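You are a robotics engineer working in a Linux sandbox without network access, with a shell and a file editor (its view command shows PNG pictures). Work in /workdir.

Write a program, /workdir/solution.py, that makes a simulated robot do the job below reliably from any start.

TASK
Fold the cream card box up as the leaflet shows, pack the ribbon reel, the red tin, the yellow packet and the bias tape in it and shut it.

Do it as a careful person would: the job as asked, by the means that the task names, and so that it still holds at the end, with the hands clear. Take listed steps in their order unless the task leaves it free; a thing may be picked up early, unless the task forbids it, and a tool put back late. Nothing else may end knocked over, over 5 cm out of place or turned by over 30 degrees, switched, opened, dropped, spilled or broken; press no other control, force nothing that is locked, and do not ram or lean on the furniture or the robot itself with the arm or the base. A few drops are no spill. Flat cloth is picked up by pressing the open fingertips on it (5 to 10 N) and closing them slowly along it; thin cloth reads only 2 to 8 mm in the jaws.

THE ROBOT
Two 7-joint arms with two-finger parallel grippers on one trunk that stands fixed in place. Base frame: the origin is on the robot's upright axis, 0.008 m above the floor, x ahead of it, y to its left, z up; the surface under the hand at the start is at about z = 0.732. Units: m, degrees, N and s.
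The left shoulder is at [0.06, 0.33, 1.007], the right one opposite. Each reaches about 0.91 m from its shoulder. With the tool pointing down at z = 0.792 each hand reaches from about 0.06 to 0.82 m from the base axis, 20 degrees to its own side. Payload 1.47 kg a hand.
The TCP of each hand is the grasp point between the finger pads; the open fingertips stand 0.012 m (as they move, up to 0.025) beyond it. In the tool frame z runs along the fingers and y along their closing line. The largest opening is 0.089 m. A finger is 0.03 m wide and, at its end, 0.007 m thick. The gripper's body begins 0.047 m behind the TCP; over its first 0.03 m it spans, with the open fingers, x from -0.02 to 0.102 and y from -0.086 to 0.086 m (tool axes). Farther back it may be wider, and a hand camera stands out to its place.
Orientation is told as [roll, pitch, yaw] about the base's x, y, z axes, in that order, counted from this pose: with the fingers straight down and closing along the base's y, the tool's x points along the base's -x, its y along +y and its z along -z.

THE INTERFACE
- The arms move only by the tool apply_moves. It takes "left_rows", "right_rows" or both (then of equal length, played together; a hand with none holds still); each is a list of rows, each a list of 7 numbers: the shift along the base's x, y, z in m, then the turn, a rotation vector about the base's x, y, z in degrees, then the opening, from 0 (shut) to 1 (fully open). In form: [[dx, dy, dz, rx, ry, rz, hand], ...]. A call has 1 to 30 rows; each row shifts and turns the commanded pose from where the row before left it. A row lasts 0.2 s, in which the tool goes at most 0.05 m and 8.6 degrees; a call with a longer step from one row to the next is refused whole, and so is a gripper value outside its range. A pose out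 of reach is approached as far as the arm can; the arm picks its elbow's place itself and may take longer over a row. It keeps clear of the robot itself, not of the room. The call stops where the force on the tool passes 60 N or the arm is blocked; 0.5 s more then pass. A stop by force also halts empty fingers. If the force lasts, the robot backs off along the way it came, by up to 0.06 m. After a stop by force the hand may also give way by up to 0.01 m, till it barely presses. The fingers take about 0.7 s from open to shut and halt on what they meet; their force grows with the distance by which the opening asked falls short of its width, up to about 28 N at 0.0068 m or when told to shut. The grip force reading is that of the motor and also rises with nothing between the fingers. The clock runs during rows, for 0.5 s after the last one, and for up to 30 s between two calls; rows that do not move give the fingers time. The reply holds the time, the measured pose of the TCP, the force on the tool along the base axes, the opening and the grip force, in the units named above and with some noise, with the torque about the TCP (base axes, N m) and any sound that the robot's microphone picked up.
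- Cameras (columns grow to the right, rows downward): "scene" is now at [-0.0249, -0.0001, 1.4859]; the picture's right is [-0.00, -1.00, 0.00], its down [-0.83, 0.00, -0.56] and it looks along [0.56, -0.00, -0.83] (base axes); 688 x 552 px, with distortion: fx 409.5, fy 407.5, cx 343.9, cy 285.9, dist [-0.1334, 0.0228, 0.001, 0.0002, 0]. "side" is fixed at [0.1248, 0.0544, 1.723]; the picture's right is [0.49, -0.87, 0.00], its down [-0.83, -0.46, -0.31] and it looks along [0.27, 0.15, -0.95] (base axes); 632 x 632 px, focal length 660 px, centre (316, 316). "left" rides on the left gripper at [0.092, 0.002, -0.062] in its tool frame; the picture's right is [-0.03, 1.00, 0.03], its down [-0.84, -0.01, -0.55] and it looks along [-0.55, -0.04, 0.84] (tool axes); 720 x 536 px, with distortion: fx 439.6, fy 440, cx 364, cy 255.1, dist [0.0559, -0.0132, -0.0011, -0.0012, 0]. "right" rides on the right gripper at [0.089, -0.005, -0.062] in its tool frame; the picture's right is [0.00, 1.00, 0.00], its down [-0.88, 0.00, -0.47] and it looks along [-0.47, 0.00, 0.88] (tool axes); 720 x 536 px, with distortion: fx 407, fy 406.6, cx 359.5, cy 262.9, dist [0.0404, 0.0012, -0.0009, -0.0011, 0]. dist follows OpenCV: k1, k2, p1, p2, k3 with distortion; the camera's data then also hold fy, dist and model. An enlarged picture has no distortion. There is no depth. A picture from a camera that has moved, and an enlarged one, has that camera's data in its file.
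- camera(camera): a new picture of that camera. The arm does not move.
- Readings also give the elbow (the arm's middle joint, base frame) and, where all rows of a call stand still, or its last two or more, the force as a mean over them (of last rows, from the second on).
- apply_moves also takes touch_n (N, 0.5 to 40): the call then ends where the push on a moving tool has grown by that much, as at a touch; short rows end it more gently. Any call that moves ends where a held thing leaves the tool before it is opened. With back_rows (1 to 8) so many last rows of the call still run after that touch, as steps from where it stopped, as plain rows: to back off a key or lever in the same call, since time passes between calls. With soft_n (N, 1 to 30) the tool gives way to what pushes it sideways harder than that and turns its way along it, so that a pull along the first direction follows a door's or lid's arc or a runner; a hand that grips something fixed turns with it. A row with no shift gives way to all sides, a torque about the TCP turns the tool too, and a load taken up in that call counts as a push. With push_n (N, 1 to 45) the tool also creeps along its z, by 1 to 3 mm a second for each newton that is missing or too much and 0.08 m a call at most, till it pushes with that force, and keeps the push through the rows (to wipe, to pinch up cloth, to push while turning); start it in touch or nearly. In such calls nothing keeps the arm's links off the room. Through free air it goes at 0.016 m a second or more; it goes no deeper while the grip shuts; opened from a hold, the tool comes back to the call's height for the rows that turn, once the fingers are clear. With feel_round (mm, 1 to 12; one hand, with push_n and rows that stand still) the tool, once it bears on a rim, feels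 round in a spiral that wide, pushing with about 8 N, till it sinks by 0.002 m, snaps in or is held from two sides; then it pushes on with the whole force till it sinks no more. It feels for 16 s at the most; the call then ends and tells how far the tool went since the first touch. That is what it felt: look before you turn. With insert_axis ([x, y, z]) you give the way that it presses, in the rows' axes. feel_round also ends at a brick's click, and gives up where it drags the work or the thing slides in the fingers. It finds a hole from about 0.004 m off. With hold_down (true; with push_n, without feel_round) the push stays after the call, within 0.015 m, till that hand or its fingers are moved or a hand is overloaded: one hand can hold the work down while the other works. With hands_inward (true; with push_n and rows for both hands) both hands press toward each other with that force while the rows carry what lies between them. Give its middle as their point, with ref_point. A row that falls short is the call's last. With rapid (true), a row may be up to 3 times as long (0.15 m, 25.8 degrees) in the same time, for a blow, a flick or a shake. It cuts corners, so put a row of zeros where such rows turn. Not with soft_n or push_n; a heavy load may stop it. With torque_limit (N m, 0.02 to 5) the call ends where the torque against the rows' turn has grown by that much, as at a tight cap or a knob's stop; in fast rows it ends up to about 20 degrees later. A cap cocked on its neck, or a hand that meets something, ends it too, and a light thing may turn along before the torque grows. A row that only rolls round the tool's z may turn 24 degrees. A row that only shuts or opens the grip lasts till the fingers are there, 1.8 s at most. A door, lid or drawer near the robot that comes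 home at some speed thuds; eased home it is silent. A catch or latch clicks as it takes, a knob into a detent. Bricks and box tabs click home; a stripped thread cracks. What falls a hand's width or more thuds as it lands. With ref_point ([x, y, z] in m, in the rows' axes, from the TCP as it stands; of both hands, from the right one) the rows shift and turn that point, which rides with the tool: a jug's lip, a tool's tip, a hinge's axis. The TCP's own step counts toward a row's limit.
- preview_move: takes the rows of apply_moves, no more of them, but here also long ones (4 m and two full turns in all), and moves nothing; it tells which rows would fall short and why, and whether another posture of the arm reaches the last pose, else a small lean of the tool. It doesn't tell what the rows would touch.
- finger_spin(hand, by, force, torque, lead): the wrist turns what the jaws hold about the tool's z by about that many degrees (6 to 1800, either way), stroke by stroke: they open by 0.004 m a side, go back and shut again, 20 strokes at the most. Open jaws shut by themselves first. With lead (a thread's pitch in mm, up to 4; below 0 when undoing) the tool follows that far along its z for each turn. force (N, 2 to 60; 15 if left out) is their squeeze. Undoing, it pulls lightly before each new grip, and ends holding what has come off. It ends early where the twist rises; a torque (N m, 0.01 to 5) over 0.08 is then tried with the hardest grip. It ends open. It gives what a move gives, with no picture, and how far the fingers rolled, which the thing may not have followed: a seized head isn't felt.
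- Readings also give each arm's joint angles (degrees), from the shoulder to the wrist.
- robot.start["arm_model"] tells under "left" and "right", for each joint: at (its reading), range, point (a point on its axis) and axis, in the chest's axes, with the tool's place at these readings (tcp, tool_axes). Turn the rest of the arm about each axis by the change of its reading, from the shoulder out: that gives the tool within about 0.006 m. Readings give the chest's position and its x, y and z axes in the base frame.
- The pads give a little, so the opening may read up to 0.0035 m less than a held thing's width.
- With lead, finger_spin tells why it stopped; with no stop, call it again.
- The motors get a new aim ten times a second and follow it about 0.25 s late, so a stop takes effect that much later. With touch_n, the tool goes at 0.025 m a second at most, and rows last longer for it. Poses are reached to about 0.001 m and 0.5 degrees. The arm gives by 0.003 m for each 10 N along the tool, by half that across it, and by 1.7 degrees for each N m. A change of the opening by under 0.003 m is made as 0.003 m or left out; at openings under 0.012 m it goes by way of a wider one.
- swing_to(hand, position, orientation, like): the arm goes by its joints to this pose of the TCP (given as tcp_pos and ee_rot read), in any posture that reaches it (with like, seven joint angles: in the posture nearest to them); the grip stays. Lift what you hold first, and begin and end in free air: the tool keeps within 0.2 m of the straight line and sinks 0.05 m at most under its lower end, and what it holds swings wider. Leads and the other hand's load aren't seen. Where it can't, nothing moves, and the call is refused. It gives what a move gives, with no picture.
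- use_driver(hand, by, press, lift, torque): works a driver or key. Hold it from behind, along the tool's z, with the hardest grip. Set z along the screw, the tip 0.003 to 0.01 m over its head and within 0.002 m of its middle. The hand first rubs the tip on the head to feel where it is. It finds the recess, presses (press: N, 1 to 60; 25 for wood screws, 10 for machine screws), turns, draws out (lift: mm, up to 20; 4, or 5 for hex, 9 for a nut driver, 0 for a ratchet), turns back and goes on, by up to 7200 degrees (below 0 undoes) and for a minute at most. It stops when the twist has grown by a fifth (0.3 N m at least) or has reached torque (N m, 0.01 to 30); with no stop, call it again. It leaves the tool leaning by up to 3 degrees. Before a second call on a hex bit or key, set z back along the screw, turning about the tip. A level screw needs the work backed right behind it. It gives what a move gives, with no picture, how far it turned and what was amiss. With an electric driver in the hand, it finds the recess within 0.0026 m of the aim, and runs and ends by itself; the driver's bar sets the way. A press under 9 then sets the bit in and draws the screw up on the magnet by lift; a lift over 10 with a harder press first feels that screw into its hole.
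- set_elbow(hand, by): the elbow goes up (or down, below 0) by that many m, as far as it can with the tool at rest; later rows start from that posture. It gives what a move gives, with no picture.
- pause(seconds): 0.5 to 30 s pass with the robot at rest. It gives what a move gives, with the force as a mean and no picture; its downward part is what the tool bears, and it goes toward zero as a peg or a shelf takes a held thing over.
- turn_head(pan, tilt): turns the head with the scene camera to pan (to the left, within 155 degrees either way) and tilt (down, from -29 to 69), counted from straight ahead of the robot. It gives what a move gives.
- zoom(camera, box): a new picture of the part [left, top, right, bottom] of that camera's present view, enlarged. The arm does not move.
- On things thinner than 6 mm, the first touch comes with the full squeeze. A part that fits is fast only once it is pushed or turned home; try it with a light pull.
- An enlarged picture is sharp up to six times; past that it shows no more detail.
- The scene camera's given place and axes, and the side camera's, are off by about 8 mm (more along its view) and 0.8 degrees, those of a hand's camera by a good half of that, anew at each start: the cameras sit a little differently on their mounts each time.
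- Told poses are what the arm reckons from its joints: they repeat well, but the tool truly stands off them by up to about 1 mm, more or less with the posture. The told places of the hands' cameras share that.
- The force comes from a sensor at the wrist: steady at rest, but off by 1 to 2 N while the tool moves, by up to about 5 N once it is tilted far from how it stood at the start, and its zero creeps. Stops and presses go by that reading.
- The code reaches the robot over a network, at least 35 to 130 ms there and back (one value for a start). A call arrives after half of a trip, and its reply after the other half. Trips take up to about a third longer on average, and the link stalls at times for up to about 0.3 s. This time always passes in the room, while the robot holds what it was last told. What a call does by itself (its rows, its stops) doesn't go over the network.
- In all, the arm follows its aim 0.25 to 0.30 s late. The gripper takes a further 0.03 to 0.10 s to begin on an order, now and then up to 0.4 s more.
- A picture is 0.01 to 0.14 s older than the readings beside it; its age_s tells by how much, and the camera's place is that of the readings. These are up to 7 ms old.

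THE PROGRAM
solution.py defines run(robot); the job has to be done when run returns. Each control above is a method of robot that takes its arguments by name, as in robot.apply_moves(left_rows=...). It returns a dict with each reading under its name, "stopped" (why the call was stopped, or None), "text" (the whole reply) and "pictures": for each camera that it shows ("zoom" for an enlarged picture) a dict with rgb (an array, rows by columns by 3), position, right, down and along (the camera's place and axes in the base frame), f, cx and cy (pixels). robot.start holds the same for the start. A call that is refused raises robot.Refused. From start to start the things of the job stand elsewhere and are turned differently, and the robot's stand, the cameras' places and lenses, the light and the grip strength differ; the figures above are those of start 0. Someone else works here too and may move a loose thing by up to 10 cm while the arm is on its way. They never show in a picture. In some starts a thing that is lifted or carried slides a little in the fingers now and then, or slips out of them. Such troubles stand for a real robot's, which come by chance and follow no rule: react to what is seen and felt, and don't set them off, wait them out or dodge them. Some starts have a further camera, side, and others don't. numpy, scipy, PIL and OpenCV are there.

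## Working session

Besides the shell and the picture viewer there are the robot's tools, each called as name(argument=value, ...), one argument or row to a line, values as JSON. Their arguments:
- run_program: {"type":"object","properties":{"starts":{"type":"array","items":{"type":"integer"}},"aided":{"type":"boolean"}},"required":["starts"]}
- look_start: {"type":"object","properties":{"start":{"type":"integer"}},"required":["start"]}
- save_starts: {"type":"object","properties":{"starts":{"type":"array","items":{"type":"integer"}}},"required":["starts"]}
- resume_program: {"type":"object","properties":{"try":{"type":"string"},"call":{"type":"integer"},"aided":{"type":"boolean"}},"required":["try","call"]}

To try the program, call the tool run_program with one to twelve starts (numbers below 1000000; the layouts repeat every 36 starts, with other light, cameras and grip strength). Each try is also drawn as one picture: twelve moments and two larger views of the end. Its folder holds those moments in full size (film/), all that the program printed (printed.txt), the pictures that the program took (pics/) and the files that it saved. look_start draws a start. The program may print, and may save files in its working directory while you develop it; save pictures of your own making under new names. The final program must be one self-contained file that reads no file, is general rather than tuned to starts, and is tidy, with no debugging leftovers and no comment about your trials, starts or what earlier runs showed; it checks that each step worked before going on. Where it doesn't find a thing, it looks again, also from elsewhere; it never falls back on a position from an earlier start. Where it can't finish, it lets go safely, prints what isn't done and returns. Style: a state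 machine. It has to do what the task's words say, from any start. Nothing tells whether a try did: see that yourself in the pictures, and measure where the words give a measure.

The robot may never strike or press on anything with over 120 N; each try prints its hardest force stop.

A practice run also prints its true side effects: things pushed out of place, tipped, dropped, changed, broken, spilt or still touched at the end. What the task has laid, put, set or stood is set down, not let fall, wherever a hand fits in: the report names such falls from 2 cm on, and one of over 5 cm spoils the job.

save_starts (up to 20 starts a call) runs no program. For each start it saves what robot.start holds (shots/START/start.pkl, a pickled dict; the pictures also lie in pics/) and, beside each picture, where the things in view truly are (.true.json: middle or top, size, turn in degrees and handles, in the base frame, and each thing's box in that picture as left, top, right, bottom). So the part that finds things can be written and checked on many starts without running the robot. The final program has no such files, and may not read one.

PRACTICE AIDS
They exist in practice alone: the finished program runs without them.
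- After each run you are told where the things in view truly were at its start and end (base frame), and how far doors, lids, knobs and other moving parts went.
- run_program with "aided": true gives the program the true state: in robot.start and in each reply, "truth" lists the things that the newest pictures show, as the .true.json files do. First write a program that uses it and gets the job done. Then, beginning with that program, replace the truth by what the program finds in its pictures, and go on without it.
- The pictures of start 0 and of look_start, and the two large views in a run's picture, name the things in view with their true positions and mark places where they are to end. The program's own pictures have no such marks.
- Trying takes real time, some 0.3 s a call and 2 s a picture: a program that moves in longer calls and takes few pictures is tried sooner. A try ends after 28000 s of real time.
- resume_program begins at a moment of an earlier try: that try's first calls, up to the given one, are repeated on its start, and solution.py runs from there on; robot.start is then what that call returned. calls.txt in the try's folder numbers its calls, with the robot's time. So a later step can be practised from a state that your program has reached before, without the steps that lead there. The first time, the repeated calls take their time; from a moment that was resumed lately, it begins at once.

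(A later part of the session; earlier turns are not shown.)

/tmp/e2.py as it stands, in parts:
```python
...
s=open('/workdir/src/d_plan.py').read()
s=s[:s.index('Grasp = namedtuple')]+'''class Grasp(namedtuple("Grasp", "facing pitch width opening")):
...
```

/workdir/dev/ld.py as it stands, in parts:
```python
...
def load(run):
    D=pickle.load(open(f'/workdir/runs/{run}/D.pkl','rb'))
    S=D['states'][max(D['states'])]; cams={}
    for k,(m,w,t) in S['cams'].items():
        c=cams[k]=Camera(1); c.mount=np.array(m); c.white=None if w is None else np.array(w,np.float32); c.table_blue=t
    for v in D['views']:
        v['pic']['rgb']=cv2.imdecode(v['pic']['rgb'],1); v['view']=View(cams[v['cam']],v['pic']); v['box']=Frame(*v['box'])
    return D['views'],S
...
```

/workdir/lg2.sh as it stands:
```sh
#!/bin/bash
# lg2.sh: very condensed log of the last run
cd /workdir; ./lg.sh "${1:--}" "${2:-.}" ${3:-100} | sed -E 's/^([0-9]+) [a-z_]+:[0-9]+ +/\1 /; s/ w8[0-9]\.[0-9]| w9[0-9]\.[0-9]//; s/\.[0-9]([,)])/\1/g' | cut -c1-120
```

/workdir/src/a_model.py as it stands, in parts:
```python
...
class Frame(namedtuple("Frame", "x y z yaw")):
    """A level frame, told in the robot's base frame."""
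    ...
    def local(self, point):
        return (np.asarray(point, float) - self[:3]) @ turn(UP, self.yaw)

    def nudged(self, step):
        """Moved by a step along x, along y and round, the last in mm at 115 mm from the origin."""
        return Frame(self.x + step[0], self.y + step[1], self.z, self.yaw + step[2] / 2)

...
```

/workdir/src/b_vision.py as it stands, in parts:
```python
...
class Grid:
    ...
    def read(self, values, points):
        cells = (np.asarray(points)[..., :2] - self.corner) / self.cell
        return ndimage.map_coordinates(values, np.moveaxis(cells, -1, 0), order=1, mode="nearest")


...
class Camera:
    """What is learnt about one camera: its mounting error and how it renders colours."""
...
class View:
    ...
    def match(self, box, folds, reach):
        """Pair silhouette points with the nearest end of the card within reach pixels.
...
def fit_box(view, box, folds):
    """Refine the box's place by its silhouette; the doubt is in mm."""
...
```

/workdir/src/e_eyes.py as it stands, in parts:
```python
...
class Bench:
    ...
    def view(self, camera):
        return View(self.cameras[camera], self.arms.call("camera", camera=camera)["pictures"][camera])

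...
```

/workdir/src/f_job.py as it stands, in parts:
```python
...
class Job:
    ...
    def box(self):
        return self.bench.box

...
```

```bash
cd /workdir && cat src/b_vision.py; cat dev/trace.py
```

```text
# ---------------------------------------------------------------- vision

TABLE_Z, TABLE_BLUE = 732.0, 0.3
REEL, TIN, PACKET, TAPE = "ribbon reel", "red tin", "yellow packet", "bias tape"
ROUND = (REEL, TIN)
USUAL_SIZE = {REEL: (51, 51), TIN: (45, 45), PACKET: (57, 37), TAPE: (69, 34)}
PRINT_GAP = {REEL: 4, TIN: 12, PACKET: 12, TAPE: 40}
ITEM_HEIGHT = 18.0
REEL_LABEL = 0.75


class Item(namedtuple("Item", "name centre length width yaw")):
    @property
    def whole(self):
        """Whether the size seen is that of the whole item."""
        return np.allclose((self.length, self.width), USUAL_SIZE[self.name], rtol=0.1, atol=7)

    def distance(self, points):
        local = abs(Frame(*self.centre, self.yaw).local(points))
        if self.name in ROUND:
            return span(local) - self.length / 2
        return np.maximum(local[..., 0] - self.length / 2, local[..., 1] - self.width / 2)


class Grid:
    """A level raster: rows run along the base's x, columns along its y."""

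    def __init__(self, centre, radius, cell):
        self.corner, self.cell = np.asarray(centre[:2], float) - radius, cell
        self.shape = (int(2 * radius / cell) + 1,) * 2
        self.xy = self.corner + cell * np.moveaxis(np.indices(self.shape), 0, -1)

    def points(self, z):
        return np.dstack([self.xy, np.full(self.shape, z)])

    def fill(self, polygons):
        mask = np.zeros(self.shape, np.uint8)
        for polygon in polygons:
            cells = (polygon[:, :2] - self.corner) / self.cell
            cv2.fillPoly(mask, [np.round(cells[:, ::-1]).astype(np.int32)], 1)
        return mask > 0

    def hull(self, mask):
        return cv2.convexHull(self.xy[mask].astype(np.float32))[:, 0]

    def distance(self, mask):
        """Distance from the marked cells, negative inside them."""
        if not mask.any():
            return np.full(self.shape, 1000.0)
        return self.cell * (ndimage.distance_transform_edt(~mask) - ndimage.distance_transform_edt(mask))

    def read(self, values, points):
        cells = (np.asarray(points)[..., :2] - self.corner) / self.cell
        return ndimage.map_coordinates(values, np.moveaxis(cells, -1, 0), order=1, mode="nearest")


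WORKSPACE = Grid((650, 50), 750, 5)


class Camera:
    """What is learnt about one camera: its mounting error and how it renders colours."""

    def __init__(self, slack):
        self.slack = slack * np.array([8, 8, 8, 0.8, 0.8, 0.8])
        self.mount = np.zeros(6)
        self.white = None
        self.table_blue = None


class View:
    """A picture that can be read at points of the base frame."""

    def __init__(self, camera, picture):
        self.camera, self.picture = camera, picture
        self.rgb = cv2.GaussianBlur(picture["rgb"].astype(np.float32), (0, 0), 0.8) + 10
        self.axes = np.array([picture["right"], picture["down"], picture["along"]], float)

    @property
    def eye(self):
        return 1000 * np.asarray(self.picture["position"]) + self.camera.mount[:3] @ self.axes

    def project(self, points):
        picture = self.picture
        rays = (points - self.eye) @ (turn(self.camera.mount[3:], 1) @ self.axes).T
        x, y = np.moveaxis(rays[..., :2] / np.maximum(rays[..., 2:], 1), -1, 0)
        if picture.get("dist") is not None:
            k1, k2, p1, p2, k3 = picture["dist"]
            x, y = np.clip(x, -3, 3), np.clip(y, -3, 3)
            r2 = np.minimum(x * x + y * y, 2)
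            k = 1 + k1 * r2 + k2 * r2 ** 2 + k3 * r2 ** 3
            x, y = (x * k + 2 * p1 * x * y + p2 * (r2 + 2 * x * x),
                    y * k + 2 * p2 * x * y + p1 * (r2 + 2 * y * y))
        return np.stack([picture["f"] * x + picture["cx"],
                         picture.get("fy", picture["f"]) * y + picture["cy"]], -1)

    def shows(self, centre, radius):
        pixels = self.project(np.array([centre + radius * heading(a) for a in range(0, 360, 30)]))
        return (pixels > 0).all() and (pixels < self.rgb.shape[1::-1]).all()

    def colours(self, pixels):
        """Colours at a 2-D array of pixels; almost black outside the picture."""
        return cv2.remap(self.rgb, np.clip(pixels, -9, 9999).astype(np.float32), None,
                         cv2.INTER_LINEAR, borderValue=(1, 1, 1))

    def learn_colours(self, card, table):
        """Of these cells of the workspace, the brightest are card and the somewhat bluer ones table."""
        rgb = self.colours(self.project(WORKSPACE.points(TABLE_Z)))
        card, table = (rgb[cells & (rgb.max(-1) > 50)] for cells in (card, table))
        if len(card) < 200:
            raise Setback("the blank is not in view")
        white = np.median(card[card[:, 0] >= np.percentile(card[:, 0], 80)], axis=0)
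        blue = np.log(table[:, 2] / table[:, 0] * white[0] / white[2])
        self.camera.white = white
        self.camera.table_blue = np.percentile(np.r_[TABLE_BLUE, blue[abs(blue - TABLE_BLUE) < 0.18]], 70)

    def tints(self, pixels):
        """Brightness, and red and blue against green, all relative to the card."""
        rgb = self.colours(pixels) / self.camera.white
        return rgb.mean(-1), np.log(rgb[..., 0] / rgb[..., 1]), np.log(rgb[..., 2] / rgb[..., 1])

    def card_and_table(self, pixels):
        light, red, blue = self.tints(pixels)
        glare = light * self.camera.white.mean() > 240
        table = (blue - red > 0.45 * self.camera.table_blue) & (light > 0.13) & ~glare
        return ~table & (light > 0.4) & (blue - red > -0.3) & (abs(red) < 0.2), table

    def likeness(self, name, pixels):
        """How strongly an item's colour shows; card and table score about nought."""
        light, red, blue = self.tints(pixels)
        return (light > 0.12) * np.clip({
            REEL: -red - np.maximum(blue, 0.3 * red),
            TIN: red - 0.5 * abs(blue),
            PACKET: -blue - abs(red),
            TAPE: np.minimum(2 * red + blue, 3 * (blue - red)),
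        }[name], 0, 0.9)

    def faces(self, box, folds):
        """The panels' outlines in the box frame, each on its face toward the camera."""
        eye, faces = box.local(self.eye), []
        for name in PANELS:
            points = folded_outline(name, folds)
            normal = np.cross(points, np.roll(points, -1, 0)).sum(0)
            normal *= np.sign(normal @ (eye - points[0])) / np.linalg.norm(normal)
            faces.append(points + normal * CARD / 2)
        return faces

    def silhouette(self, box, folds):
        """Points of the box that lie on its silhouette, and the outward normals in the picture."""
        faces = self.faces(box, folds)
        mask = np.zeros(self.rgb.shape[:2], np.uint8)
        for face in faces:
            cv2.fillPoly(mask, [np.round(self.project(box.point(face))).astype(np.int32)], 1)
        points, tangents = np.concatenate([along_outline(face) for face in faces[1:]], axis=1)
        mask = cv2.morphologyEx(mask, cv2.MORPH_CLOSE, np.ones((9, 9), np.uint8))
        pixels = self.project(box.point(points))
        normals = (self.project(box.point(points + tangents)) - pixels) @ [[0, 1], [-1, 0]]
        normals /= np.linalg.norm(normals, axis=1, keepdims=True) + 1e-9
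        before, after = (ndimage.map_coordinates(mask, (pixels + k * normals).T[::-1], order=0, cval=9)
                         .astype(int) for k in (-3, 3))
        keep = before + after == 1
        return points[keep], (normals * (before - after)[:, None])[keep]

    def match(self, box, folds, reach):
        """Pair silhouette points with the nearest end of the card within reach pixels.

        Raised panels may be shaded, so only their hue tells them from the table.
        Flat ones are bright, but may overhang it.
        """
        points, normals = self.silhouette(box, folds)
        if not len(points):
            return Match(self, points, normals, normals, 0.0)
        pixels = self.project(box.point(points))
        steps = np.arange(-reach - 8.0, reach + 9.0)
        lines = pixels[:, None] + steps[:, None] * normals[:, None]
        card, table = self.card_and_table(lines)
        light, red, blue = self.tints(lines)
        flat = abs(points[:, 2:] - CARD) < 0.3
        hue = np.clip((red - blue) / self.camera.table_blue, -1, 0)
        drop = -np.gradient(0.2 * hue + flat * light, axis=1)
        ends = np.where(flat, np.roll(card, 3, 1) & np.roll(~card, -7, 1),
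                        np.roll(~table, 3, 1) & np.roll(table, -3, 1))
        edge = (drop > 0.02) & (drop == ndimage.maximum_filter1d(drop, 9, axis=1)) & ends & (abs(steps) <= reach)
        rows = np.flatnonzero(edge.any(1))
        best = np.where(edge, abs(steps), np.inf).argmin(1)[rows]
        a, b, c = (drop[rows, best + k] for k in (-1, 0, 1))
        offset = steps[best] + 0.5 * (a - c) / (a - 2 * b + c - 1e-6)
        found = pixels[rows] + offset[:, None] * normals[rows]
        return Match(self, points[rows], normals[rows], found, len(rows) / len(points))


class Match(namedtuple("Match", "view points normals found share")):
    def misfit(self, box):
        """Misfit in pixels; high points count less, as the creases' angles are inexact."""
        miss = ((self.view.project(box.point(self.points)) - self.found) * self.normals).sum(1)
        return miss / (1 + self.points[:, 2] / 25)


def search_box(view, guess, folds, distance, angle):
    """Rough place of the box, within a distance and an angle of the guess."""
    field, patch = Grid(guess, 380 + distance, 5), Grid(guess, 380, 5)
    card, table = view.card_and_table(view.project(field.points(guess.z)))
    seen = card.astype(np.float32) - table
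    eye, results = view.eye, []
    outlines = [folded_outline(name, folds) for name in PANELS]
    for yaw in guess.yaw + np.arange(-angle, angle + 1, 3):
        rays = [guess._replace(yaw=yaw).point(outline) - eye for outline in outlines]
        inside = patch.fill([eye + ray * (guess.z - eye[2]) / ray[:, 2:] for ray in rays]).astype(np.float32)
        template = 3 * inside - 2 * cv2.dilate(inside, np.ones((9, 9), np.uint8))
        _, score, _, (column, row) = cv2.minMaxLoc(cv2.matchTemplate(seen, template, cv2.TM_CCORR))
        results.append((score, Frame(*(field.xy[row, column] + 380), guess.z, yaw)))
    return max(results)[1]


Sighting = namedtuple("Sighting", "box match doubt")


def fit_box(view, box, folds):
    """Refine the box's place by its silhouette; the doubt is in mm."""
    def misfit(step):
        return np.concatenate([match.misfit(box.nudged(step)), step / 50])

    for reach in (24, 12, 6, 4):
        match = view.match(box, folds, reach)
        if not match.share:
            return Sighting(box, match, np.inf)
        result = least_squares(misfit, np.zeros(3), loss="cauchy", f_scale=reach / 4)
        box = box.nudged(result.x)
    return Sighting(box, match, 3 / (np.linalg.svd(result.jac, compute_uv=False)[-1] + 1e-6))


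def sight_box(view, guess, folds, distance, angle):
    """Fit the box where it is thought to be, unless a search finds a much better match."""
    near = fit_box(view, guess, folds)
    far = fit_box(view, search_box(view, guess, folds, distance, angle), folds)
    better = far.match.share > 1.15 * near.match.share and len(far.match.points) > len(near.match.points)
    return far if better or near.doubt > 3 else near


def measure_fold(view, box, folds, name):
    """A raised panel's angle, by the flutes in its cut top edge; nought if they do not show."""
    flutes = np.sqrt(abs(cv2.cornerMinEigenVal(np.log(view.rgb[..., 0]), 5)))
    angles, scores = np.arange(30, 126), []
    for angle in angles:
        points, _ = along_outline(folded_outline(name, {**folds, name: angle}))
        pixels = view.project(box.point(points[points[:, 2] > 0.9 * points[:, 2].max()]))
        scores.append(np.percentile(ndimage.map_coordinates(flutes, pixels.T[::-1], order=1), 35))
    scores = ndimage.gaussian_filter1d(scores, 1)
    return angles[scores.argmax()] if scores.max() > 0.03 else 0


def calibrate(matches, box):
    """Solve for the flat blank's place and the cameras' mounting errors together."""
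    cameras = list(dict.fromkeys(match.view.camera for match in matches))

    def misfit(values):
        for camera, mount in zip(cameras, values[3:].reshape(-1, 6)):
            camera.mount = mount * camera.slack
        return np.concatenate([match.misfit(box.nudged(values)) / 3 for match in matches]
                              + [values[:3] / 100, values[3:]])

    result = least_squares(misfit, np.zeros(3 + 6 * len(cameras)))
    return box.nudged(result.x), 3 * np.sqrt(np.mean(misfit(result.x) ** 2))


def find_item(view, name, z, grid, allowed):
    """The footprint of an item that rests at height z, found by its colour, or None."""
    score = view.likeness(name, view.project(grid.points(z + ITEM_HEIGHT))) * allowed
    smooth = ndimage.gaussian_filter(score, 5 / grid.cell)
    peak = np.unravel_index(smooth.argmax(), smooth.shape)
    mask = ndimage.binary_opening(score > np.clip(0.4 * smooth[peak], 0.15, 0.35))
    groups, _ = ndimage.label(grid.distance(mask) <= PRINT_GAP[name] / 2)
    patches, _ = ndimage.label(mask & (groups == groups[peak]))
    areas = np.bincount(patches.ravel(), patches.ravel() > 0)
    mask = areas[patches] > (0 if name in ROUND else 0.2 * areas.max())
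    if smooth[peak] < 0.16 or not 150 < mask.sum() * grid.cell ** 2 < 6000:
        return None
    shape, eye = grid.hull(mask), view.eye
    if name in ROUND:
        # Only the far and lateral edges are those of the top: the near one may be the side's.
        sight = Frame(*eye[:2], z, bearing(shape.mean(0) - eye[:2]))
        along, across, _ = sight.local(np.c_[shape, np.full(len(shape), z)]).T
        centre = sight.point((along.max() - np.ptp(across) / 2, across.min() + np.ptp(across) / 2, 0))
        diameter = (np.ptp(across) + grid.cell) / (REEL_LABEL if name == REEL else 1)
        return Item(name, centre, diameter, diameter, 0)
    foot = eye[:2] + (shape - eye[:2]) * (eye[2] - z - 2) / (eye[2] - z - ITEM_HEIGHT)
    area, shape = cv2.intersectConvexConvex(shape, foot.astype(np.float32))
    if area <= 0:
        return None
    centre, size, yaw = cv2.minAreaRect(shape)
    width, length = np.sort(size) + grid.cell
    return Item(name, np.array([*centre, z]), length, width, yaw + 90 * (size[1] > size[0]))


def distance_from_blank(box):
    return WORKSPACE.distance(WORKSPACE.fill([box.point(folded_outline(name, {})) for name in PANELS]))


def map_table(view, box):
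    """For each cell of the workspace, how far it lies inside the free part of the table top."""
    pixels = view.project(WORKSPACE.points(box.z))
    card, table = view.card_and_table(pixels)
    light, red, blue = view.tints(pixels)
    from_blank = distance_from_blank(box)
    beside = table & (from_blank > 10) & (from_blank < 40)
    if not beside.any():
        raise Setback("no table shows round the blank")
    table &= np.hypot(red - np.median(red[beside]), blue - np.median(blue[beside])) < 0.13
    table &= light < 1.5 * np.median(light[beside])
    labels, _ = ndimage.label(ndimage.binary_opening(table | (from_blank < 10), iterations=2))
    top = WORKSPACE.fill([WORKSPACE.hull((labels == labels.flat[from_blank.argmin()]) & table)])
    leaflet = ndimage.binary_closing(card & (from_blank > 12), iterations=2)
    leaflet = ndimage.binary_propagation(ndimage.binary_erosion(leaflet, iterations=9),
                                         mask=ndimage.binary_opening(leaflet, iterations=2))
    return WORKSPACE.distance(~top | leaflet)


# ======== development tracing (not part of the final program)
import sys, pickle, traceback, time
np.set_printoptions(precision=1, suppress=True, linewidth=200)
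_NAMES=dict(zip(['right side','left side','right front ear','left front ear','right back ear','left back ear','front wall','wall top','inner wall','back wall','lid','right lid wing','left lid wing','lid flap'],'Sr Sl EFr EFl EBr EBl F T I B L Wr Wl Fl'.split()))
_T={}; _prev={}; _V=[]; _job=[None]; _n=[0]
def _f(a,p=0): return ','.join('%.*f'%(p,x) for x in a)
_call=Arms.call
def _traced(self,control,**kw):
    r=_call(self,control,**kw); _n[0]+=1; job=_job[0]
    tr=r.get('truth') or []
    for t in tr if isinstance(tr,list) else tr['things']: _T[t['name']]=t
    st=[f for f in traceback.extract_stack()[:-1] if f.name not in('move','move_both','<listcomp>','play','view')]
    o='%d %s:%d %s'%(_n[0],st[-1].name,st[-1].lineno,'' if control=='apply_moves' else control)
    for h in HANDS:
        if h+'_rows' in kw or control=='pause':
            p=self.pose(h); o+=' %s(%s) w%.1f F(%s)'%(h[0],_f(job.box.local(p.position+p.axes[:,2]*tip_length(p.opening)),1),p.opening,_f(job.force(h),1))
            if self.grip(h)>1 and 20<p.opening<85: o+=' g%.1f'%self.grip(h)
    for n,k in _NAMES.items():
        t=_T.get('cream card box '+n)
        if t and abs(t['now']-_prev.get(k,0))>FINE: o+=' %s=%.*f'%(k,FINE<1,t['now']); _prev[k]=t['now']
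    t=_T.get('cream card box')
    if t:
        e=np.r_[job.box.local(1000*np.array(t['centre']))[:2],wrap(t['yaw']-job.box.yaw,180),t['tilt']]
        if abs(e-_prev.get('e',0)).max()>.9: o+=' box(%s)'%_f(e,1); _prev['e']=e
    for l in r['text'].split('\n'):
        if l.startswith(('stopped','heard')) or 'out of reach' in l: o+=' !touch' if 'as much as' in l else ' !!'+l[:140]
    print(o)
    for k,p in (r.get('pictures') or {}).items():
        _V.append(dict(n=_n[0],cam=kw['camera'],pic={**p,'rgb':cv2.imencode('.png',p['rgb'])[1]},truth=dict(_T),box=tuple(job.box),folds=dict(job.bench.folds),where=[f.name for f in st[-4:]]))
    return r
Arms.call=_traced
def _spy(name,fmt):
    g=globals()[name]
    def w(*a,**k):
        r=g(*a,**k); print('  #',name,fmt(r)); return r
    globals()[name]=w
def _sb(r):
    t=_T.get('cream card box'); e=' err(%s)'%_f(np.r_[r.box.local(1000*np.array(t['centre']))[:2],wrap(t['yaw']-r.box.yaw,180)],1) if t else ''
    return '%s n%d share %.2f doubt %.1f%s'%(_f(r.box,1),len(r.match.points),r.match.share,r.doubt,e)
_spy('sight_box',_sb); _spy('calibrate',lambda r:_f([*r[0],r[1]],2)); _spy('choose_place',_f); _mf=measure_fold; _spy('measure_fold',lambda r:'%d'%r)
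_cl=Bench.check_lid
def _check_lid(self):
    try: _cl(self)
    finally: print('  # lid',self.folds['back'])
Bench.check_lid=_check_lid
_mi=Bench.measure_items
def _measure(self,view):
    seen=_mi(self,view); o=''
    for n in seen:
        it=self.items[n]; t=_T.get(n); o+=' %s(%s|%.0fx%.0f%s)'%(n.split()[1],_f(self.box.local(it.centre)[:2]),it.length,it.width,' e%.0f'%span(it.centre-1000*np.array(t['centre'])) if t else '')
    print('  # items',o); return seen
Bench.measure_items=_measure
for _s in list(State)[:-1]:
    def _mk(name):
        g=getattr(Job,name)
        def w(self): print('==',name,'call',_n[0],'t',self.arms.readings['time_s']); _save(self,name); return g(self)
        return w
    setattr(Job,_s.name.lower(),_mk(_s.name.lower()))
_S={}
def _save(job,name):
    b=job.bench
    _S[_n[0]]=dict(state=name,box=tuple(map(float,b.box)),folds=dict(b.folds),items={n:(i.centre.tolist(),*map(float,i[2:])) for n,i in b.items.items()},cams={k:(c.mount.tolist(),None if c.white is None else c.white.tolist(),None if c.white is None else float(c.table_blue)) for k,c in b.cameras.items()},
        room=None if b.room is None else cv2.imencode('.png',(b.room>0).astype(np.uint8))[1].tobytes(),aim={h:[np.array(x).tolist() for x in p] for h,p in job.arms.aim.items()},seats={h:[np.array(x).tolist() for x in p] for h,p in job.seats.items()})
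RESUME=None; STOP=None; FINE=1.5
def run(robot):
    sys.stdout=open('log.txt','w',buffering=1)
    job=_job[0]=Job(robot); state=State.SURVEY
    if RESUME:
        R=min(RESUME,key=lambda R:sum(span(np.array(R['aim'][h][0])-job.arms.pose(h).position) for h in HANDS)); b=job.bench; state=State[R['state'].upper()]; b.box=Frame(*R['box']); b.folds=R['folds']; _n[0]=R['n']
        b.items={n:Item(n,np.array(v[0]),*v[1:]) for n,v in R['items'].items()}
        for k,(m,w,t) in R['cams'].items():
            c=b.cameras[k]=Camera(1); c.mount=np.array(m); c.white=np.array(w,np.float32); c.table_blue=t
        b.room=WORKSPACE.distance(cv2.imdecode(np.frombuffer(R['room'],np.uint8),0)==0)
        P=lambda v:Pose(np.array(v[0]),v[1],np.array(v[2]),v[3])
        job.arms.aim={h:P(v) for h,v in R['aim'].items()}; job.seats={h:P(v) for h,v in R['seats'].items()}
    if STOP: setattr(Job,STOP,lambda self:State.DONE)
    try: job.run(state)
    except Exception: traceback.print_exc(file=sys.stdout)
    print('END',' '.join('%s=%.0f'%(k,_T['cream card box '+n]['now']) for n,k in _NAMES.items() if 'cream card box '+n in _T))
    pickle.dump(dict(views=_V,states=_S),open('D.pkl','wb'))
def ONCE():
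    def r(self,state): raise RuntimeError('no retry')
    Job.recover=r
def FAIL(name,times=1):
    g=getattr(Job,name); k=[0]
    def w(self,*a):
        k[0]+=1
        if k[0]<=times: raise Setback('forced')
        return g(self,*a)
    setattr(Job,name,w)
```

```bash
cd /workdir && cat dev/ld.py dev/tloc.py dev/show.py dev/ed.py; ls runs | grep -E "^(076|079|102)" | tr '\n' ' '; nproc
```

```text
import sys,pickle,cv2,numpy as np
sys.path.insert(0,'/workdir')
import glob
src=''.join(open(f).read() for f in sorted(glob.glob('/workdir/src/*.py')))
exec(compile(src,'src','exec'))
np.set_printoptions(precision=1,suppress=True,linewidth=200)
def load(run):
    D=pickle.load(open(f'/workdir/runs/{run}/D.pkl','rb'))
    S=D['states'][max(D['states'])]; cams={}
    for k,(m,w,t) in S['cams'].items():
        c=cams[k]=Camera(1); c.mount=np.array(m); c.white=None if w is None else np.array(w,np.float32); c.table_blue=t
    for v in D['views']:
        v['pic']['rgb']=cv2.imdecode(v['pic']['rgb'],1); v['view']=View(cams[v['cam']],v['pic']); v['box']=Frame(*v['box'])
    return D['views'],S
def relearn(V):
    first=True
    for v in V:
        if 'survey' not in v['where'] or v['n']>40: continue
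        if v['cam']=='scene':
            if first: ahead = abs(WORKSPACE.xy - (560, 120)).max(-1) <= 260; v['view'].learn_colours(ahead,ahead); first=False
        else:
            fb=distance_from_blank(v['box']); v['view'].learn_colours(fb<-25,fb<90)
import sys,glob,os
exec(open('/workdir/dev/ld.py').read())
from multiprocessing import Pool
def one(run):
    V,S=load(run); out=[]
    for v in V:
        if 'locate' not in v['where'] or 'cream card box' not in v['truth']: continue
        D=pickle.load(open(f'/workdir/runs/{run}/D.pkl','rb'))['states'] if not out else D
        st=D[max(k for k in D if k<v['n'])]['state']
        r=sight_box(v['view'],v['box'],v['folds'],110,21); t=v['truth']['cream card box']
        e=np.r_[r.box.local(1000*np.array(t['centre']))[:2],wrap(t['yaw']-r.box.yaw,180)]
        out.append((st,run,v['n'],r.match.share,r.doubt,*e))
    return out
if __name__=='__main__':
    runs=[os.path.basename(d) for p in sys.argv[1:] for d in sorted(glob.glob(f'/workdir/runs/{p}*'))]
    R=sum(Pool(os.cpu_count()).map(one,runs),[])
    for st in dict.fromkeys(r[0] for r in R):
        A=np.array([r[3:] for r in R if r[0]==st]); w=sorted((r for r in R if r[0]==st),key=lambda r:r[3])[0]
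        print('%-11s n%3d share min %.2f p10 %.2f med %.2f doubt max %.1f'%(st,len(A),A[:,0].min(),np.percentile(A[:,0],10),np.median(A[:,0]),A[:,1].max()),'mean',A[:,2:].mean(0),'sd',A[:,2:].std(0),'max',abs(A[:,2:]).max(0),w[1],w[2])
exec(open('/workdir/dev/ld.py').read())
from PIL import Image
# show.py run:n ...  (n = -1 for the last)
ims=[]
for a in sys.argv[1:]:
    run,n=a.split(':'); n=int(n); V,S=load(run); v=V[n] if n<0 else [v for v in V if v['n']>=n][0]; view=v['view']
    rgb=v['pic']['rgb'].copy(); h,w=rgb.shape[:2]; px=np.dstack(np.meshgrid(np.arange(w),np.arange(h))).astype(float)
    card,table=view.card_and_table(px); seg=np.dstack([card*255,card*255,table*255]).astype(np.uint8)
    p,_=view.silhouette(v['box'],v['folds']); m=view.match(v['box'],v['folds'],6)
    for q in view.project(v['box'].point(p)): cv2.circle(rgb,tuple(map(int,q)),1,(255,0,0),-1)
    for q in m.found: cv2.circle(rgb,tuple(map(int,q)),2,(0,255,0),-1)
    print(a,v['n'],view.camera.white,view.camera.table_blue,m.share)
    ims.append(np.hstack([cv2.resize(i,(600,447),interpolation=cv2.INTER_AREA) for i in(rgb,seg)]))
Image.fromarray(np.vstack(ims)).save('/workdir/m.png')
def ed(f,*pairs):
    import glob
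    p=glob.glob(f'/workdir/src/{f}*.py')[0] if len(f)==1 else f; s=open(p).read()
    for a,b in zip(pairs[::2],pairs[1::2]):
        assert s.count(a)==1,(s.count(a),a)
        s=s.replace(a,b)
    open(p,'w').write(s)
def between(f,a,b,new):
    import glob
    p=glob.glob(f'/workdir/src/{f}*.py')[0] if len(f)==1 else f; s=open(p).read()
    assert s.count(a)==1,(s.count(a),a); i=s.index(a); j=s.index(b,i+1)
    open(p,'w').write(s[:i]+new+s[j:])
076_start49 076_start50 076_start52 076_start53 076_start54 076_start55 076_start56 076_start57 076_start59 076_start60 079_start121 079_start50 079_start61 079_start62 079_start63 079_start64 079_start65 079_start66 079_start67 079_start68 079_start70 079_start71 102_start200 102_start201 102_start202 102_start203 102_start204 102_start205 102_start206 102_start207 102_start208 102_start209 2
```

```bash
cd /workdir && cat > dev/tcal.py <<'EOF'
import sys,glob,os
exec(open('/workdir/dev/ld.py').read())
from multiprocessing import Pool
def cal(matches, box, W):
    cameras = list(dict.fromkeys(match.view.camera for match in matches))
    def misfit(values):
        for camera, mount in zip(cameras, values[3:].reshape(-1, 6)):
            camera.mount = mount * camera.slack
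        return np.concatenate([match.misfit(box.nudged(values)) / W for match in matches]+ [values[:3] / 100, values[3:]])
    result = least_squares(misfit, np.zeros(3 + 6 * len(cameras)))
    misfit(result.x)
    return box.nudged(result.x)
WS=(6,3,1.5,0.7)
def one(run):
    V,S=load(run); out=[]
    D=pickle.load(open(f'/workdir/runs/{run}/D.pkl','rb'))['states']
    sv=[v for v in V if 'survey' in v['where'] and ('view_from' in v['where'] or 'close_up' in v['where'])][-4:]
    for v in V:
        if v['cam']!='scene': v['view'].camera.slack=Camera(0.6).slack
    b0=Frame(*[s for s in D.values() if s['state']=='place_blank'][0]['box'])
    matches=[v['view'].match(b0,{},3) for v in sv]
    L=[v for v in V if 'locate' in v['where'] and 'cream card box' in v['truth']]
    sel={}
    for v in L: sel.setdefault((D[max(k for k in D if k<v['n'])]['state'],v['cam']),v)
    for W in WS:
        cal(matches,b0,W)
        for (st,cam),v in sel.items():
            if st not in('sides','front_ears','wings','shut','back_wall'): continue
            r=fit_box(v['view'],v['box'],v['folds']); t=v['truth']['cream card box']
            out.append((W,st,run,*r.box.local(1000*np.array(t['centre']))[:2]))
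    return out
if __name__=='__main__':
    runs=[os.path.basename(d) for p in sys.argv[1:] for d in sorted(glob.glob(f'/workdir/runs/{p}*'))]
    R=sum(Pool(2).map(one,runs),[])
    for st in dict.fromkeys(r[1] for r in R):
        for W in WS:
            A=np.array([r[3:] for r in R if r[1]==st and r[0]==W]); A=A[abs(A).max(1)<10]
            print('%-11s W%.1f n%d'%(st,W,len(A)),'mean',A.mean(0),'sd',A.std(0).round(2),'max',abs(A).max(0))
    pickle.dump(R,open('/tmp/R.pkl','wb'))
EOF
time python3 dev/tcal.py 102 079 076 2>&1 | tail -24; python3 dev/show.py 102_start202:9 102_start208:9 103_start202:252
```

```text
Traceback (most recent call last):
  File "/workdir/dev/tcal.py", line 20, in one
    b0=Frame(*[s for s in D.values() if s['state']=='place_blank'][0]['box'])
              ~~~~~~~~~~~~~~~~~~~~~~~~~~~~~~~~~~~~~~~~~~~~~~~~~~~~^^^
IndexError: list index out of range
"""

The above exception was the direct cause of the following exception:

Traceback (most recent call last):
  File "/workdir/dev/tcal.py", line 34, in <module>
    R=sum(Pool(2).map(one,runs),[])
          ~~~~~~~~~~~^^^^^^^^^^
IndexError: list index out of range
102_start202:9 11 [249.6 242.6 200.1] 0.3834032714366913 0.7242798353909465
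102_start208:9 11 [217.9 201.7 197.5] 0.4648727476596832 0.052980132450331126
103_start202:252 252 [249.6 242.6 200.1] 0.3834032714366913 0.9719101123595506
real	0m29.256s
user	0m55.913s
sys	0m1.168s
```

View /workdir/m.png

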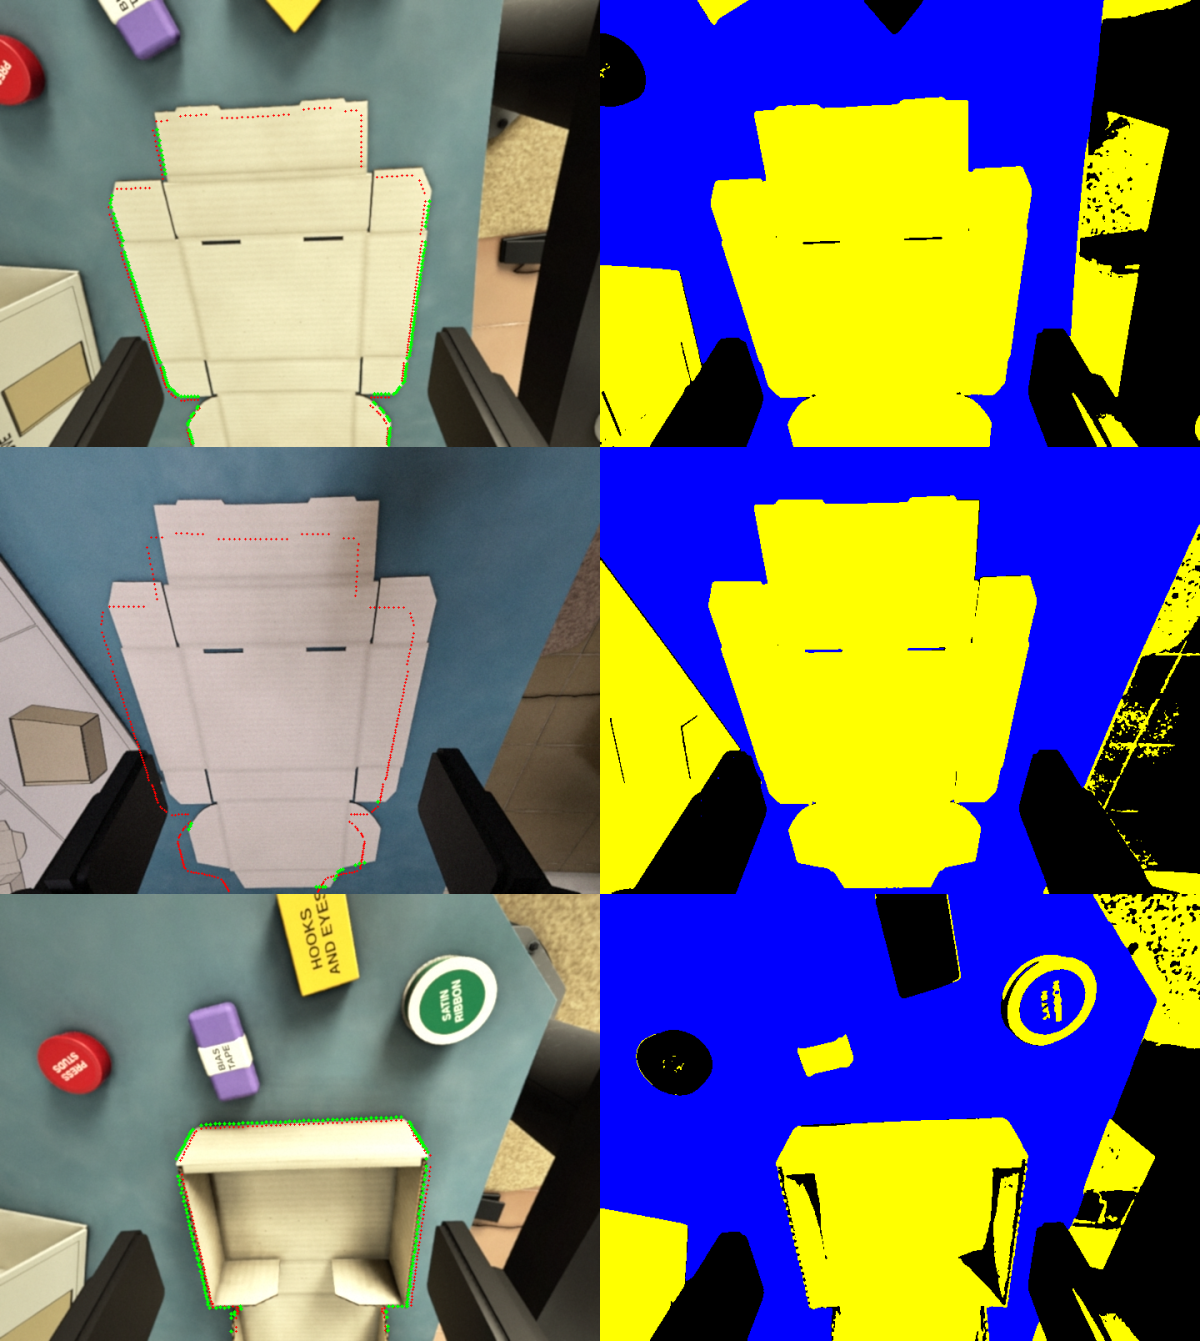

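```bash
cd /workdir && sed -i "s/if s\['state'\]=='place_blank'/if s['state']!='survey'/" dev/tcal.py && time python3 dev/tcal.py 102 079 076 2>&1 | tail -24; python3 dev/show.py 102_start202:7 102_start208:7
```

```text
sides       W6.0 n32 mean [ 0.1 -0.1] sd [1.  0.7] max [2.4 1.9]
sides       W3.0 n32 mean [ 0.1 -0.1] sd [0.9 0.7] max [2.2 1.9]
sides       W1.5 n32 mean [ 0.2 -0. ] sd [0.9 0.7] max [2.2 1.9]
sides       W0.7 n32 mean [ 0.2 -0. ] sd [0.9 0.7] max [2.2 1.8]
front_ears  W6.0 n31 mean [-0.1 -0.3] sd [0.9 0.6] max [2.  1.6]
front_ears  W3.0 n31 mean [-0.1 -0.3] sd [0.9 0.7] max [2.  1.6]
front_ears  W1.5 n31 mean [-0.1 -0.3] sd [0.9 0.7] max [2.  1.6]
front_ears  W0.7 n31 mean [-0.1 -0.3] sd [0.9 0.7] max [2.  1.6]
wings       W6.0 n31 mean [-0.1 -0.4] sd [1.3 0.6] max [3.  1.9]
wings       W3.0 n31 mean [-0.  -0.3] sd [1.3 0.6] max [3.  1.9]
wings       W1.5 n31 mean [ 0.  -0.3] sd [1.3 0.6] max [3.  1.9]
wings       W0.7 n31 mean [ 0.  -0.3] sd [1.3 0.6] max [3.1 1.9]
back_wall   W6.0 n9 mean [-0.4 -0.1] sd [0.8 1.1] max [1.8 2.9]
back_wall   W3.0 n9 mean [-0.3 -0.1] sd [0.7 1.1] max [1.7 3. ]
back_wall   W1.5 n9 mean [-0.2 -0.1] sd [0.8 1.1] max [1.7 3.1]
back_wall   W0.7 n9 mean [-0.2 -0.1] sd [0.8 1.1] max [1.6 3.1]
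shut        W6.0 n30 mean [-0.3  0.1] sd [0.9 1. ] max [2.3 2.4]
shut        W3.0 n30 mean [-0.3  0. ] sd [0.9 1. ] max [2.6 2.5]
shut        W1.5 n30 mean [-0.3  0. ] sd [0.9 1. ] max [2.6 2.5]
shut        W0.7 n30 mean [-0.2  0. ] sd [0.9 1. ] max [2.6 2.6]
102_start202:7 11 [249.6 242.6 200.1] 0.3834032714366913 0.7242798353909465
102_start208:7 11 [217.9 201.7 197.5] 0.4648727476596832 0.052980132450331126
real	0m38.681s
user	1m15.082s
sys	0m1.524s
```

View /workdir/m.png

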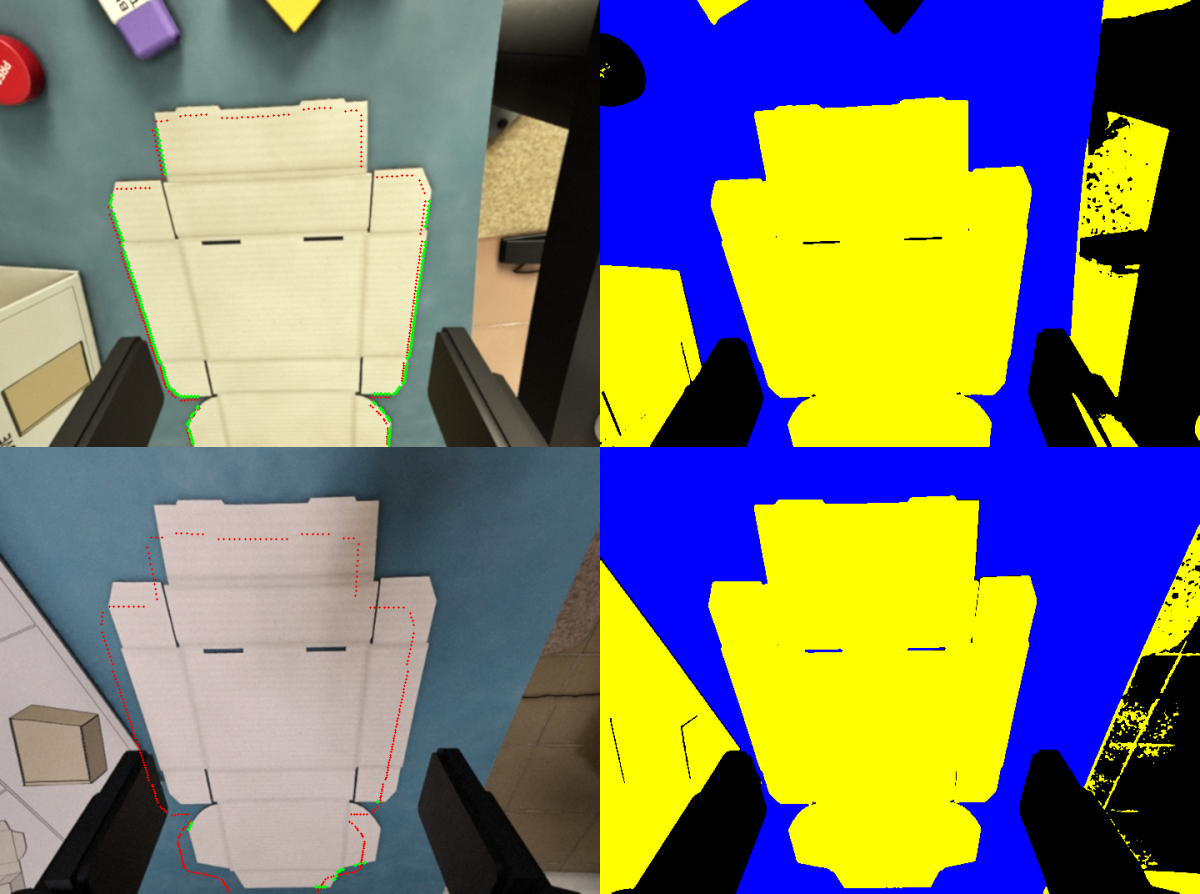

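```bash
cd /workdir && ./lg2.sh 103_start202 "== front_wall" 62; sed -n 325,346p src/f_job.py
```

```text
runs/103_start202
== front_wall call 108 t 226.2
111 r(0,-150,2) F(-0,-2,4)
112 l(-4,44,7) w0.0 F(0,4,35) box(-3,0,-0,0)
113 l(-4,42,7) w0.0 F(-0,4,36) box(-2,-1,-0,0)
114 r(-0,-146,1) F(0,-13,2) box(-3,1,-0,0)
115 r(-0,-144,1) F(0,-13,1) box(-3,2,-0,0)
116 r(-0,-119,46) F(0,-8,7) T=16 I=42 box(-3,3,-0,0)
117 r(-0,-152,23) F(0,-0,0) T=2 I=17 box(-2,-1,-0,0)
118 r(-0,-54,92) F(0,-1,1) F=62 T=12 I=32
119 r(-0,-137,60) F(0,-0,-0) F=28 T=3 I=17
== inner_wall call 119 t 249.7
122 r(29,-81,88) F(-3,-3,4) EFl=98 F=91 T=20 I=39
123 r(31,-45,49) F(0,3,1) Sr=90 EFr=92 EFl=89 F=86 T=69 I=68 box(-3,-4,-0,0)
124 r(32,-55,45) F(0,3,1) Sl=89 EFr=90 F=88 I=86
125 l(-5,39,7) w0.0 F(-0,-6,37) T=71
126 r(33,-66,43) F(1,7,1) F=90 I=105
127 r(31,-65,37) F(-2,7,4)
128 r(31,-65,34) F(-4,8,12) box(-2,-3,-0,0)
129 r(33,-65,32) F(-2,10,36)
130 r(33,-67,33) F(0,11,7) I=107 box(-3,-5,-0,0)
131 r(32,-67,32) F(-4,8,38)
132 r(33,-67,33) F(-0,11,9)
133 r(33,-67,32) F(-5,9,40)
Setback in rolling the inner wall into its slots: the tabs did not click into their slots.
134 l(-3,45,8) w0.0 F(-0,-1,5) box(-0,-8,-1,0)
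135 l(-4,67,236) w0.0 F(-0,0,0) box(1,-9,-1,0)
136 r(32,-90,61) F(0,-0,-0) Sr=89 Sl=87 F=51 T=39 I=64 box(-35,-126,36,0) !!stopped in row 4 (right hand): the held thin
137 r(31,-107,249) F(0,0,-0)
  # sight_box 406,-2,732,30.8 n419 share 0.90 doubt 1.8 err(-1,1,0)
== inner_wall call 140 t 311.4
141 r(0,-129,178) F(-0,-0,-0) box(-1,1,0,0)
  # sight_box 409,-2,732,31.3 n136 share 0.83 doubt 0.9 err(-3,2,-0)
143 l(0,45,107) w0.0 F(-0,1,0) box(-3,2,-0,0)
145 l(-0,45,7) w0.0 F(-0,2,21)
146 l(-0,45,7) w0.0 F(0,0,35)
  # sight_box 410,-2,732,31.4 n137 share 0.85 doubt 0.9 err(-3,3,-0)
150 r(0,-107,45) F(-0,-0,0) F=49 I=67
151 l(-1,47,7) w0.0 F(-0,-3,43) box(-2,4,-0,0)
152 l(-1,49,7) w0.0 F(0,-4,44)
153 r(0,-62,48) w47.2 F(-0,-2,-0) g1.2 EFr=95 F=77 I=64 box(-3,7,-0,0)
154 r(0,-62,48) w47.2 F(-0,-2,-0)
155 r(1,-73,23) w15.6 F(1,2,1) Sl=89 EFr=90 F=90 T=68 I=111
156 r(-26,-81,46) F(0,6,1) box(-4,3,-1,0)
157 r(-29,-64,46) F(2,6,1) box(-5,3,-1,0)
158 l(-2,48,7) w0.0 F(-1,-6,38)
159 r(-30,-63,46) F(1,11,0) box(-5,3,-2,0)
160 r(-29,-64,41) F(1,12,4)
161 r(-28,-64,36) F(2,13,8) box(-7,2,-3,0)
162 r(-29,-64,34) F(0,10,42) T=90 I=91 !!heard: click, click
163 r(-31,-55,95) F(0,0,0) T=87 box(-6,5,-3,0)
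164 l(-0,47,8) w0.0 F(-0,1,2) box(-5,3,-3,0)
== place_tray call 166 t 374.4
  # choose_place 420,10,733,5
  # items  reel(-153,-104|53x53 e3) tape(-4,-148|67x32 e2) packet(-89,-123|60x40 e3)
173 camera
  # items  reel(-153,-104|53x53 e2) tape(-4,-148|66x32 e2) packet(-89,-124|60x40 e3)
174 r(-88,-123,30) w50.4 F(0,-0,0)
175 r(-88,-123,5) w50.4 F(0,0,-0)
176 r(-88,-123,4) w37.2 F(-0,0,0) g4.9
177 r(-100,-182,36) w37.2 F(0,0,-0) g3.9
178 r(-100,-181,3) w37.2 F(-0,0,-0) g4.4 !touch
179 r(-100,-181,4) w46.0 F(-0,-0,0)
                       + [rolling(FRONT, *step) for step in np.linspace((42, 58, 43), (50, 116, 40), 7)], pace=4)

    def roll_wall_again(self):
        """Worked creases are limp, so one finger holds the wall upright while the other rolls."""
        def straddle(heel, toe):
            gap = np.subtract(toe, heel)
            return Tip(self.box, 0, span(gap), bearing(gap) * heading(-90)).at((0, *(heel + gap / 2)))

        def pivot(angle):
            lean = np.interp(angle, (30, 54), (0, 32)) * heading(90 - angle)
            return Tip(self.box, -angle, OPEN, lean, -48).at((angle / 10, 12 * sin(angle) - 73, 20))

        heels = [(-146, 22), (-140, 8)] + [(-83 - 44 * cos(a), 44 * sin(a)) for a in range(15, 91, 15)]
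        path = [straddle(heel, heel + OPEN * heading(32)[:2]) for heel in heels]
        self.travel(RIGHT, path[0])
        self.brace(LEFT, (0, -7, 42))
        self.arms.move(RIGHT, path + [straddle((-83, 36), (-44, 62))], pace=5, settle=4)
        self.arms.move(RIGHT, [straddle((-83, 40 - slope / 10), (-77 + 36 * sin(slope), 57 + 36 * cos(slope)))
                               for slope in range(100, 166, 5)], settle=2)
        self.arms.move(RIGHT, [straddle((-73 - opening, 22), (-73, 22)) for opening in range(12, 89, 5)]
                       + [pivot(angle) for angle in range(0, 82, 6)])
```

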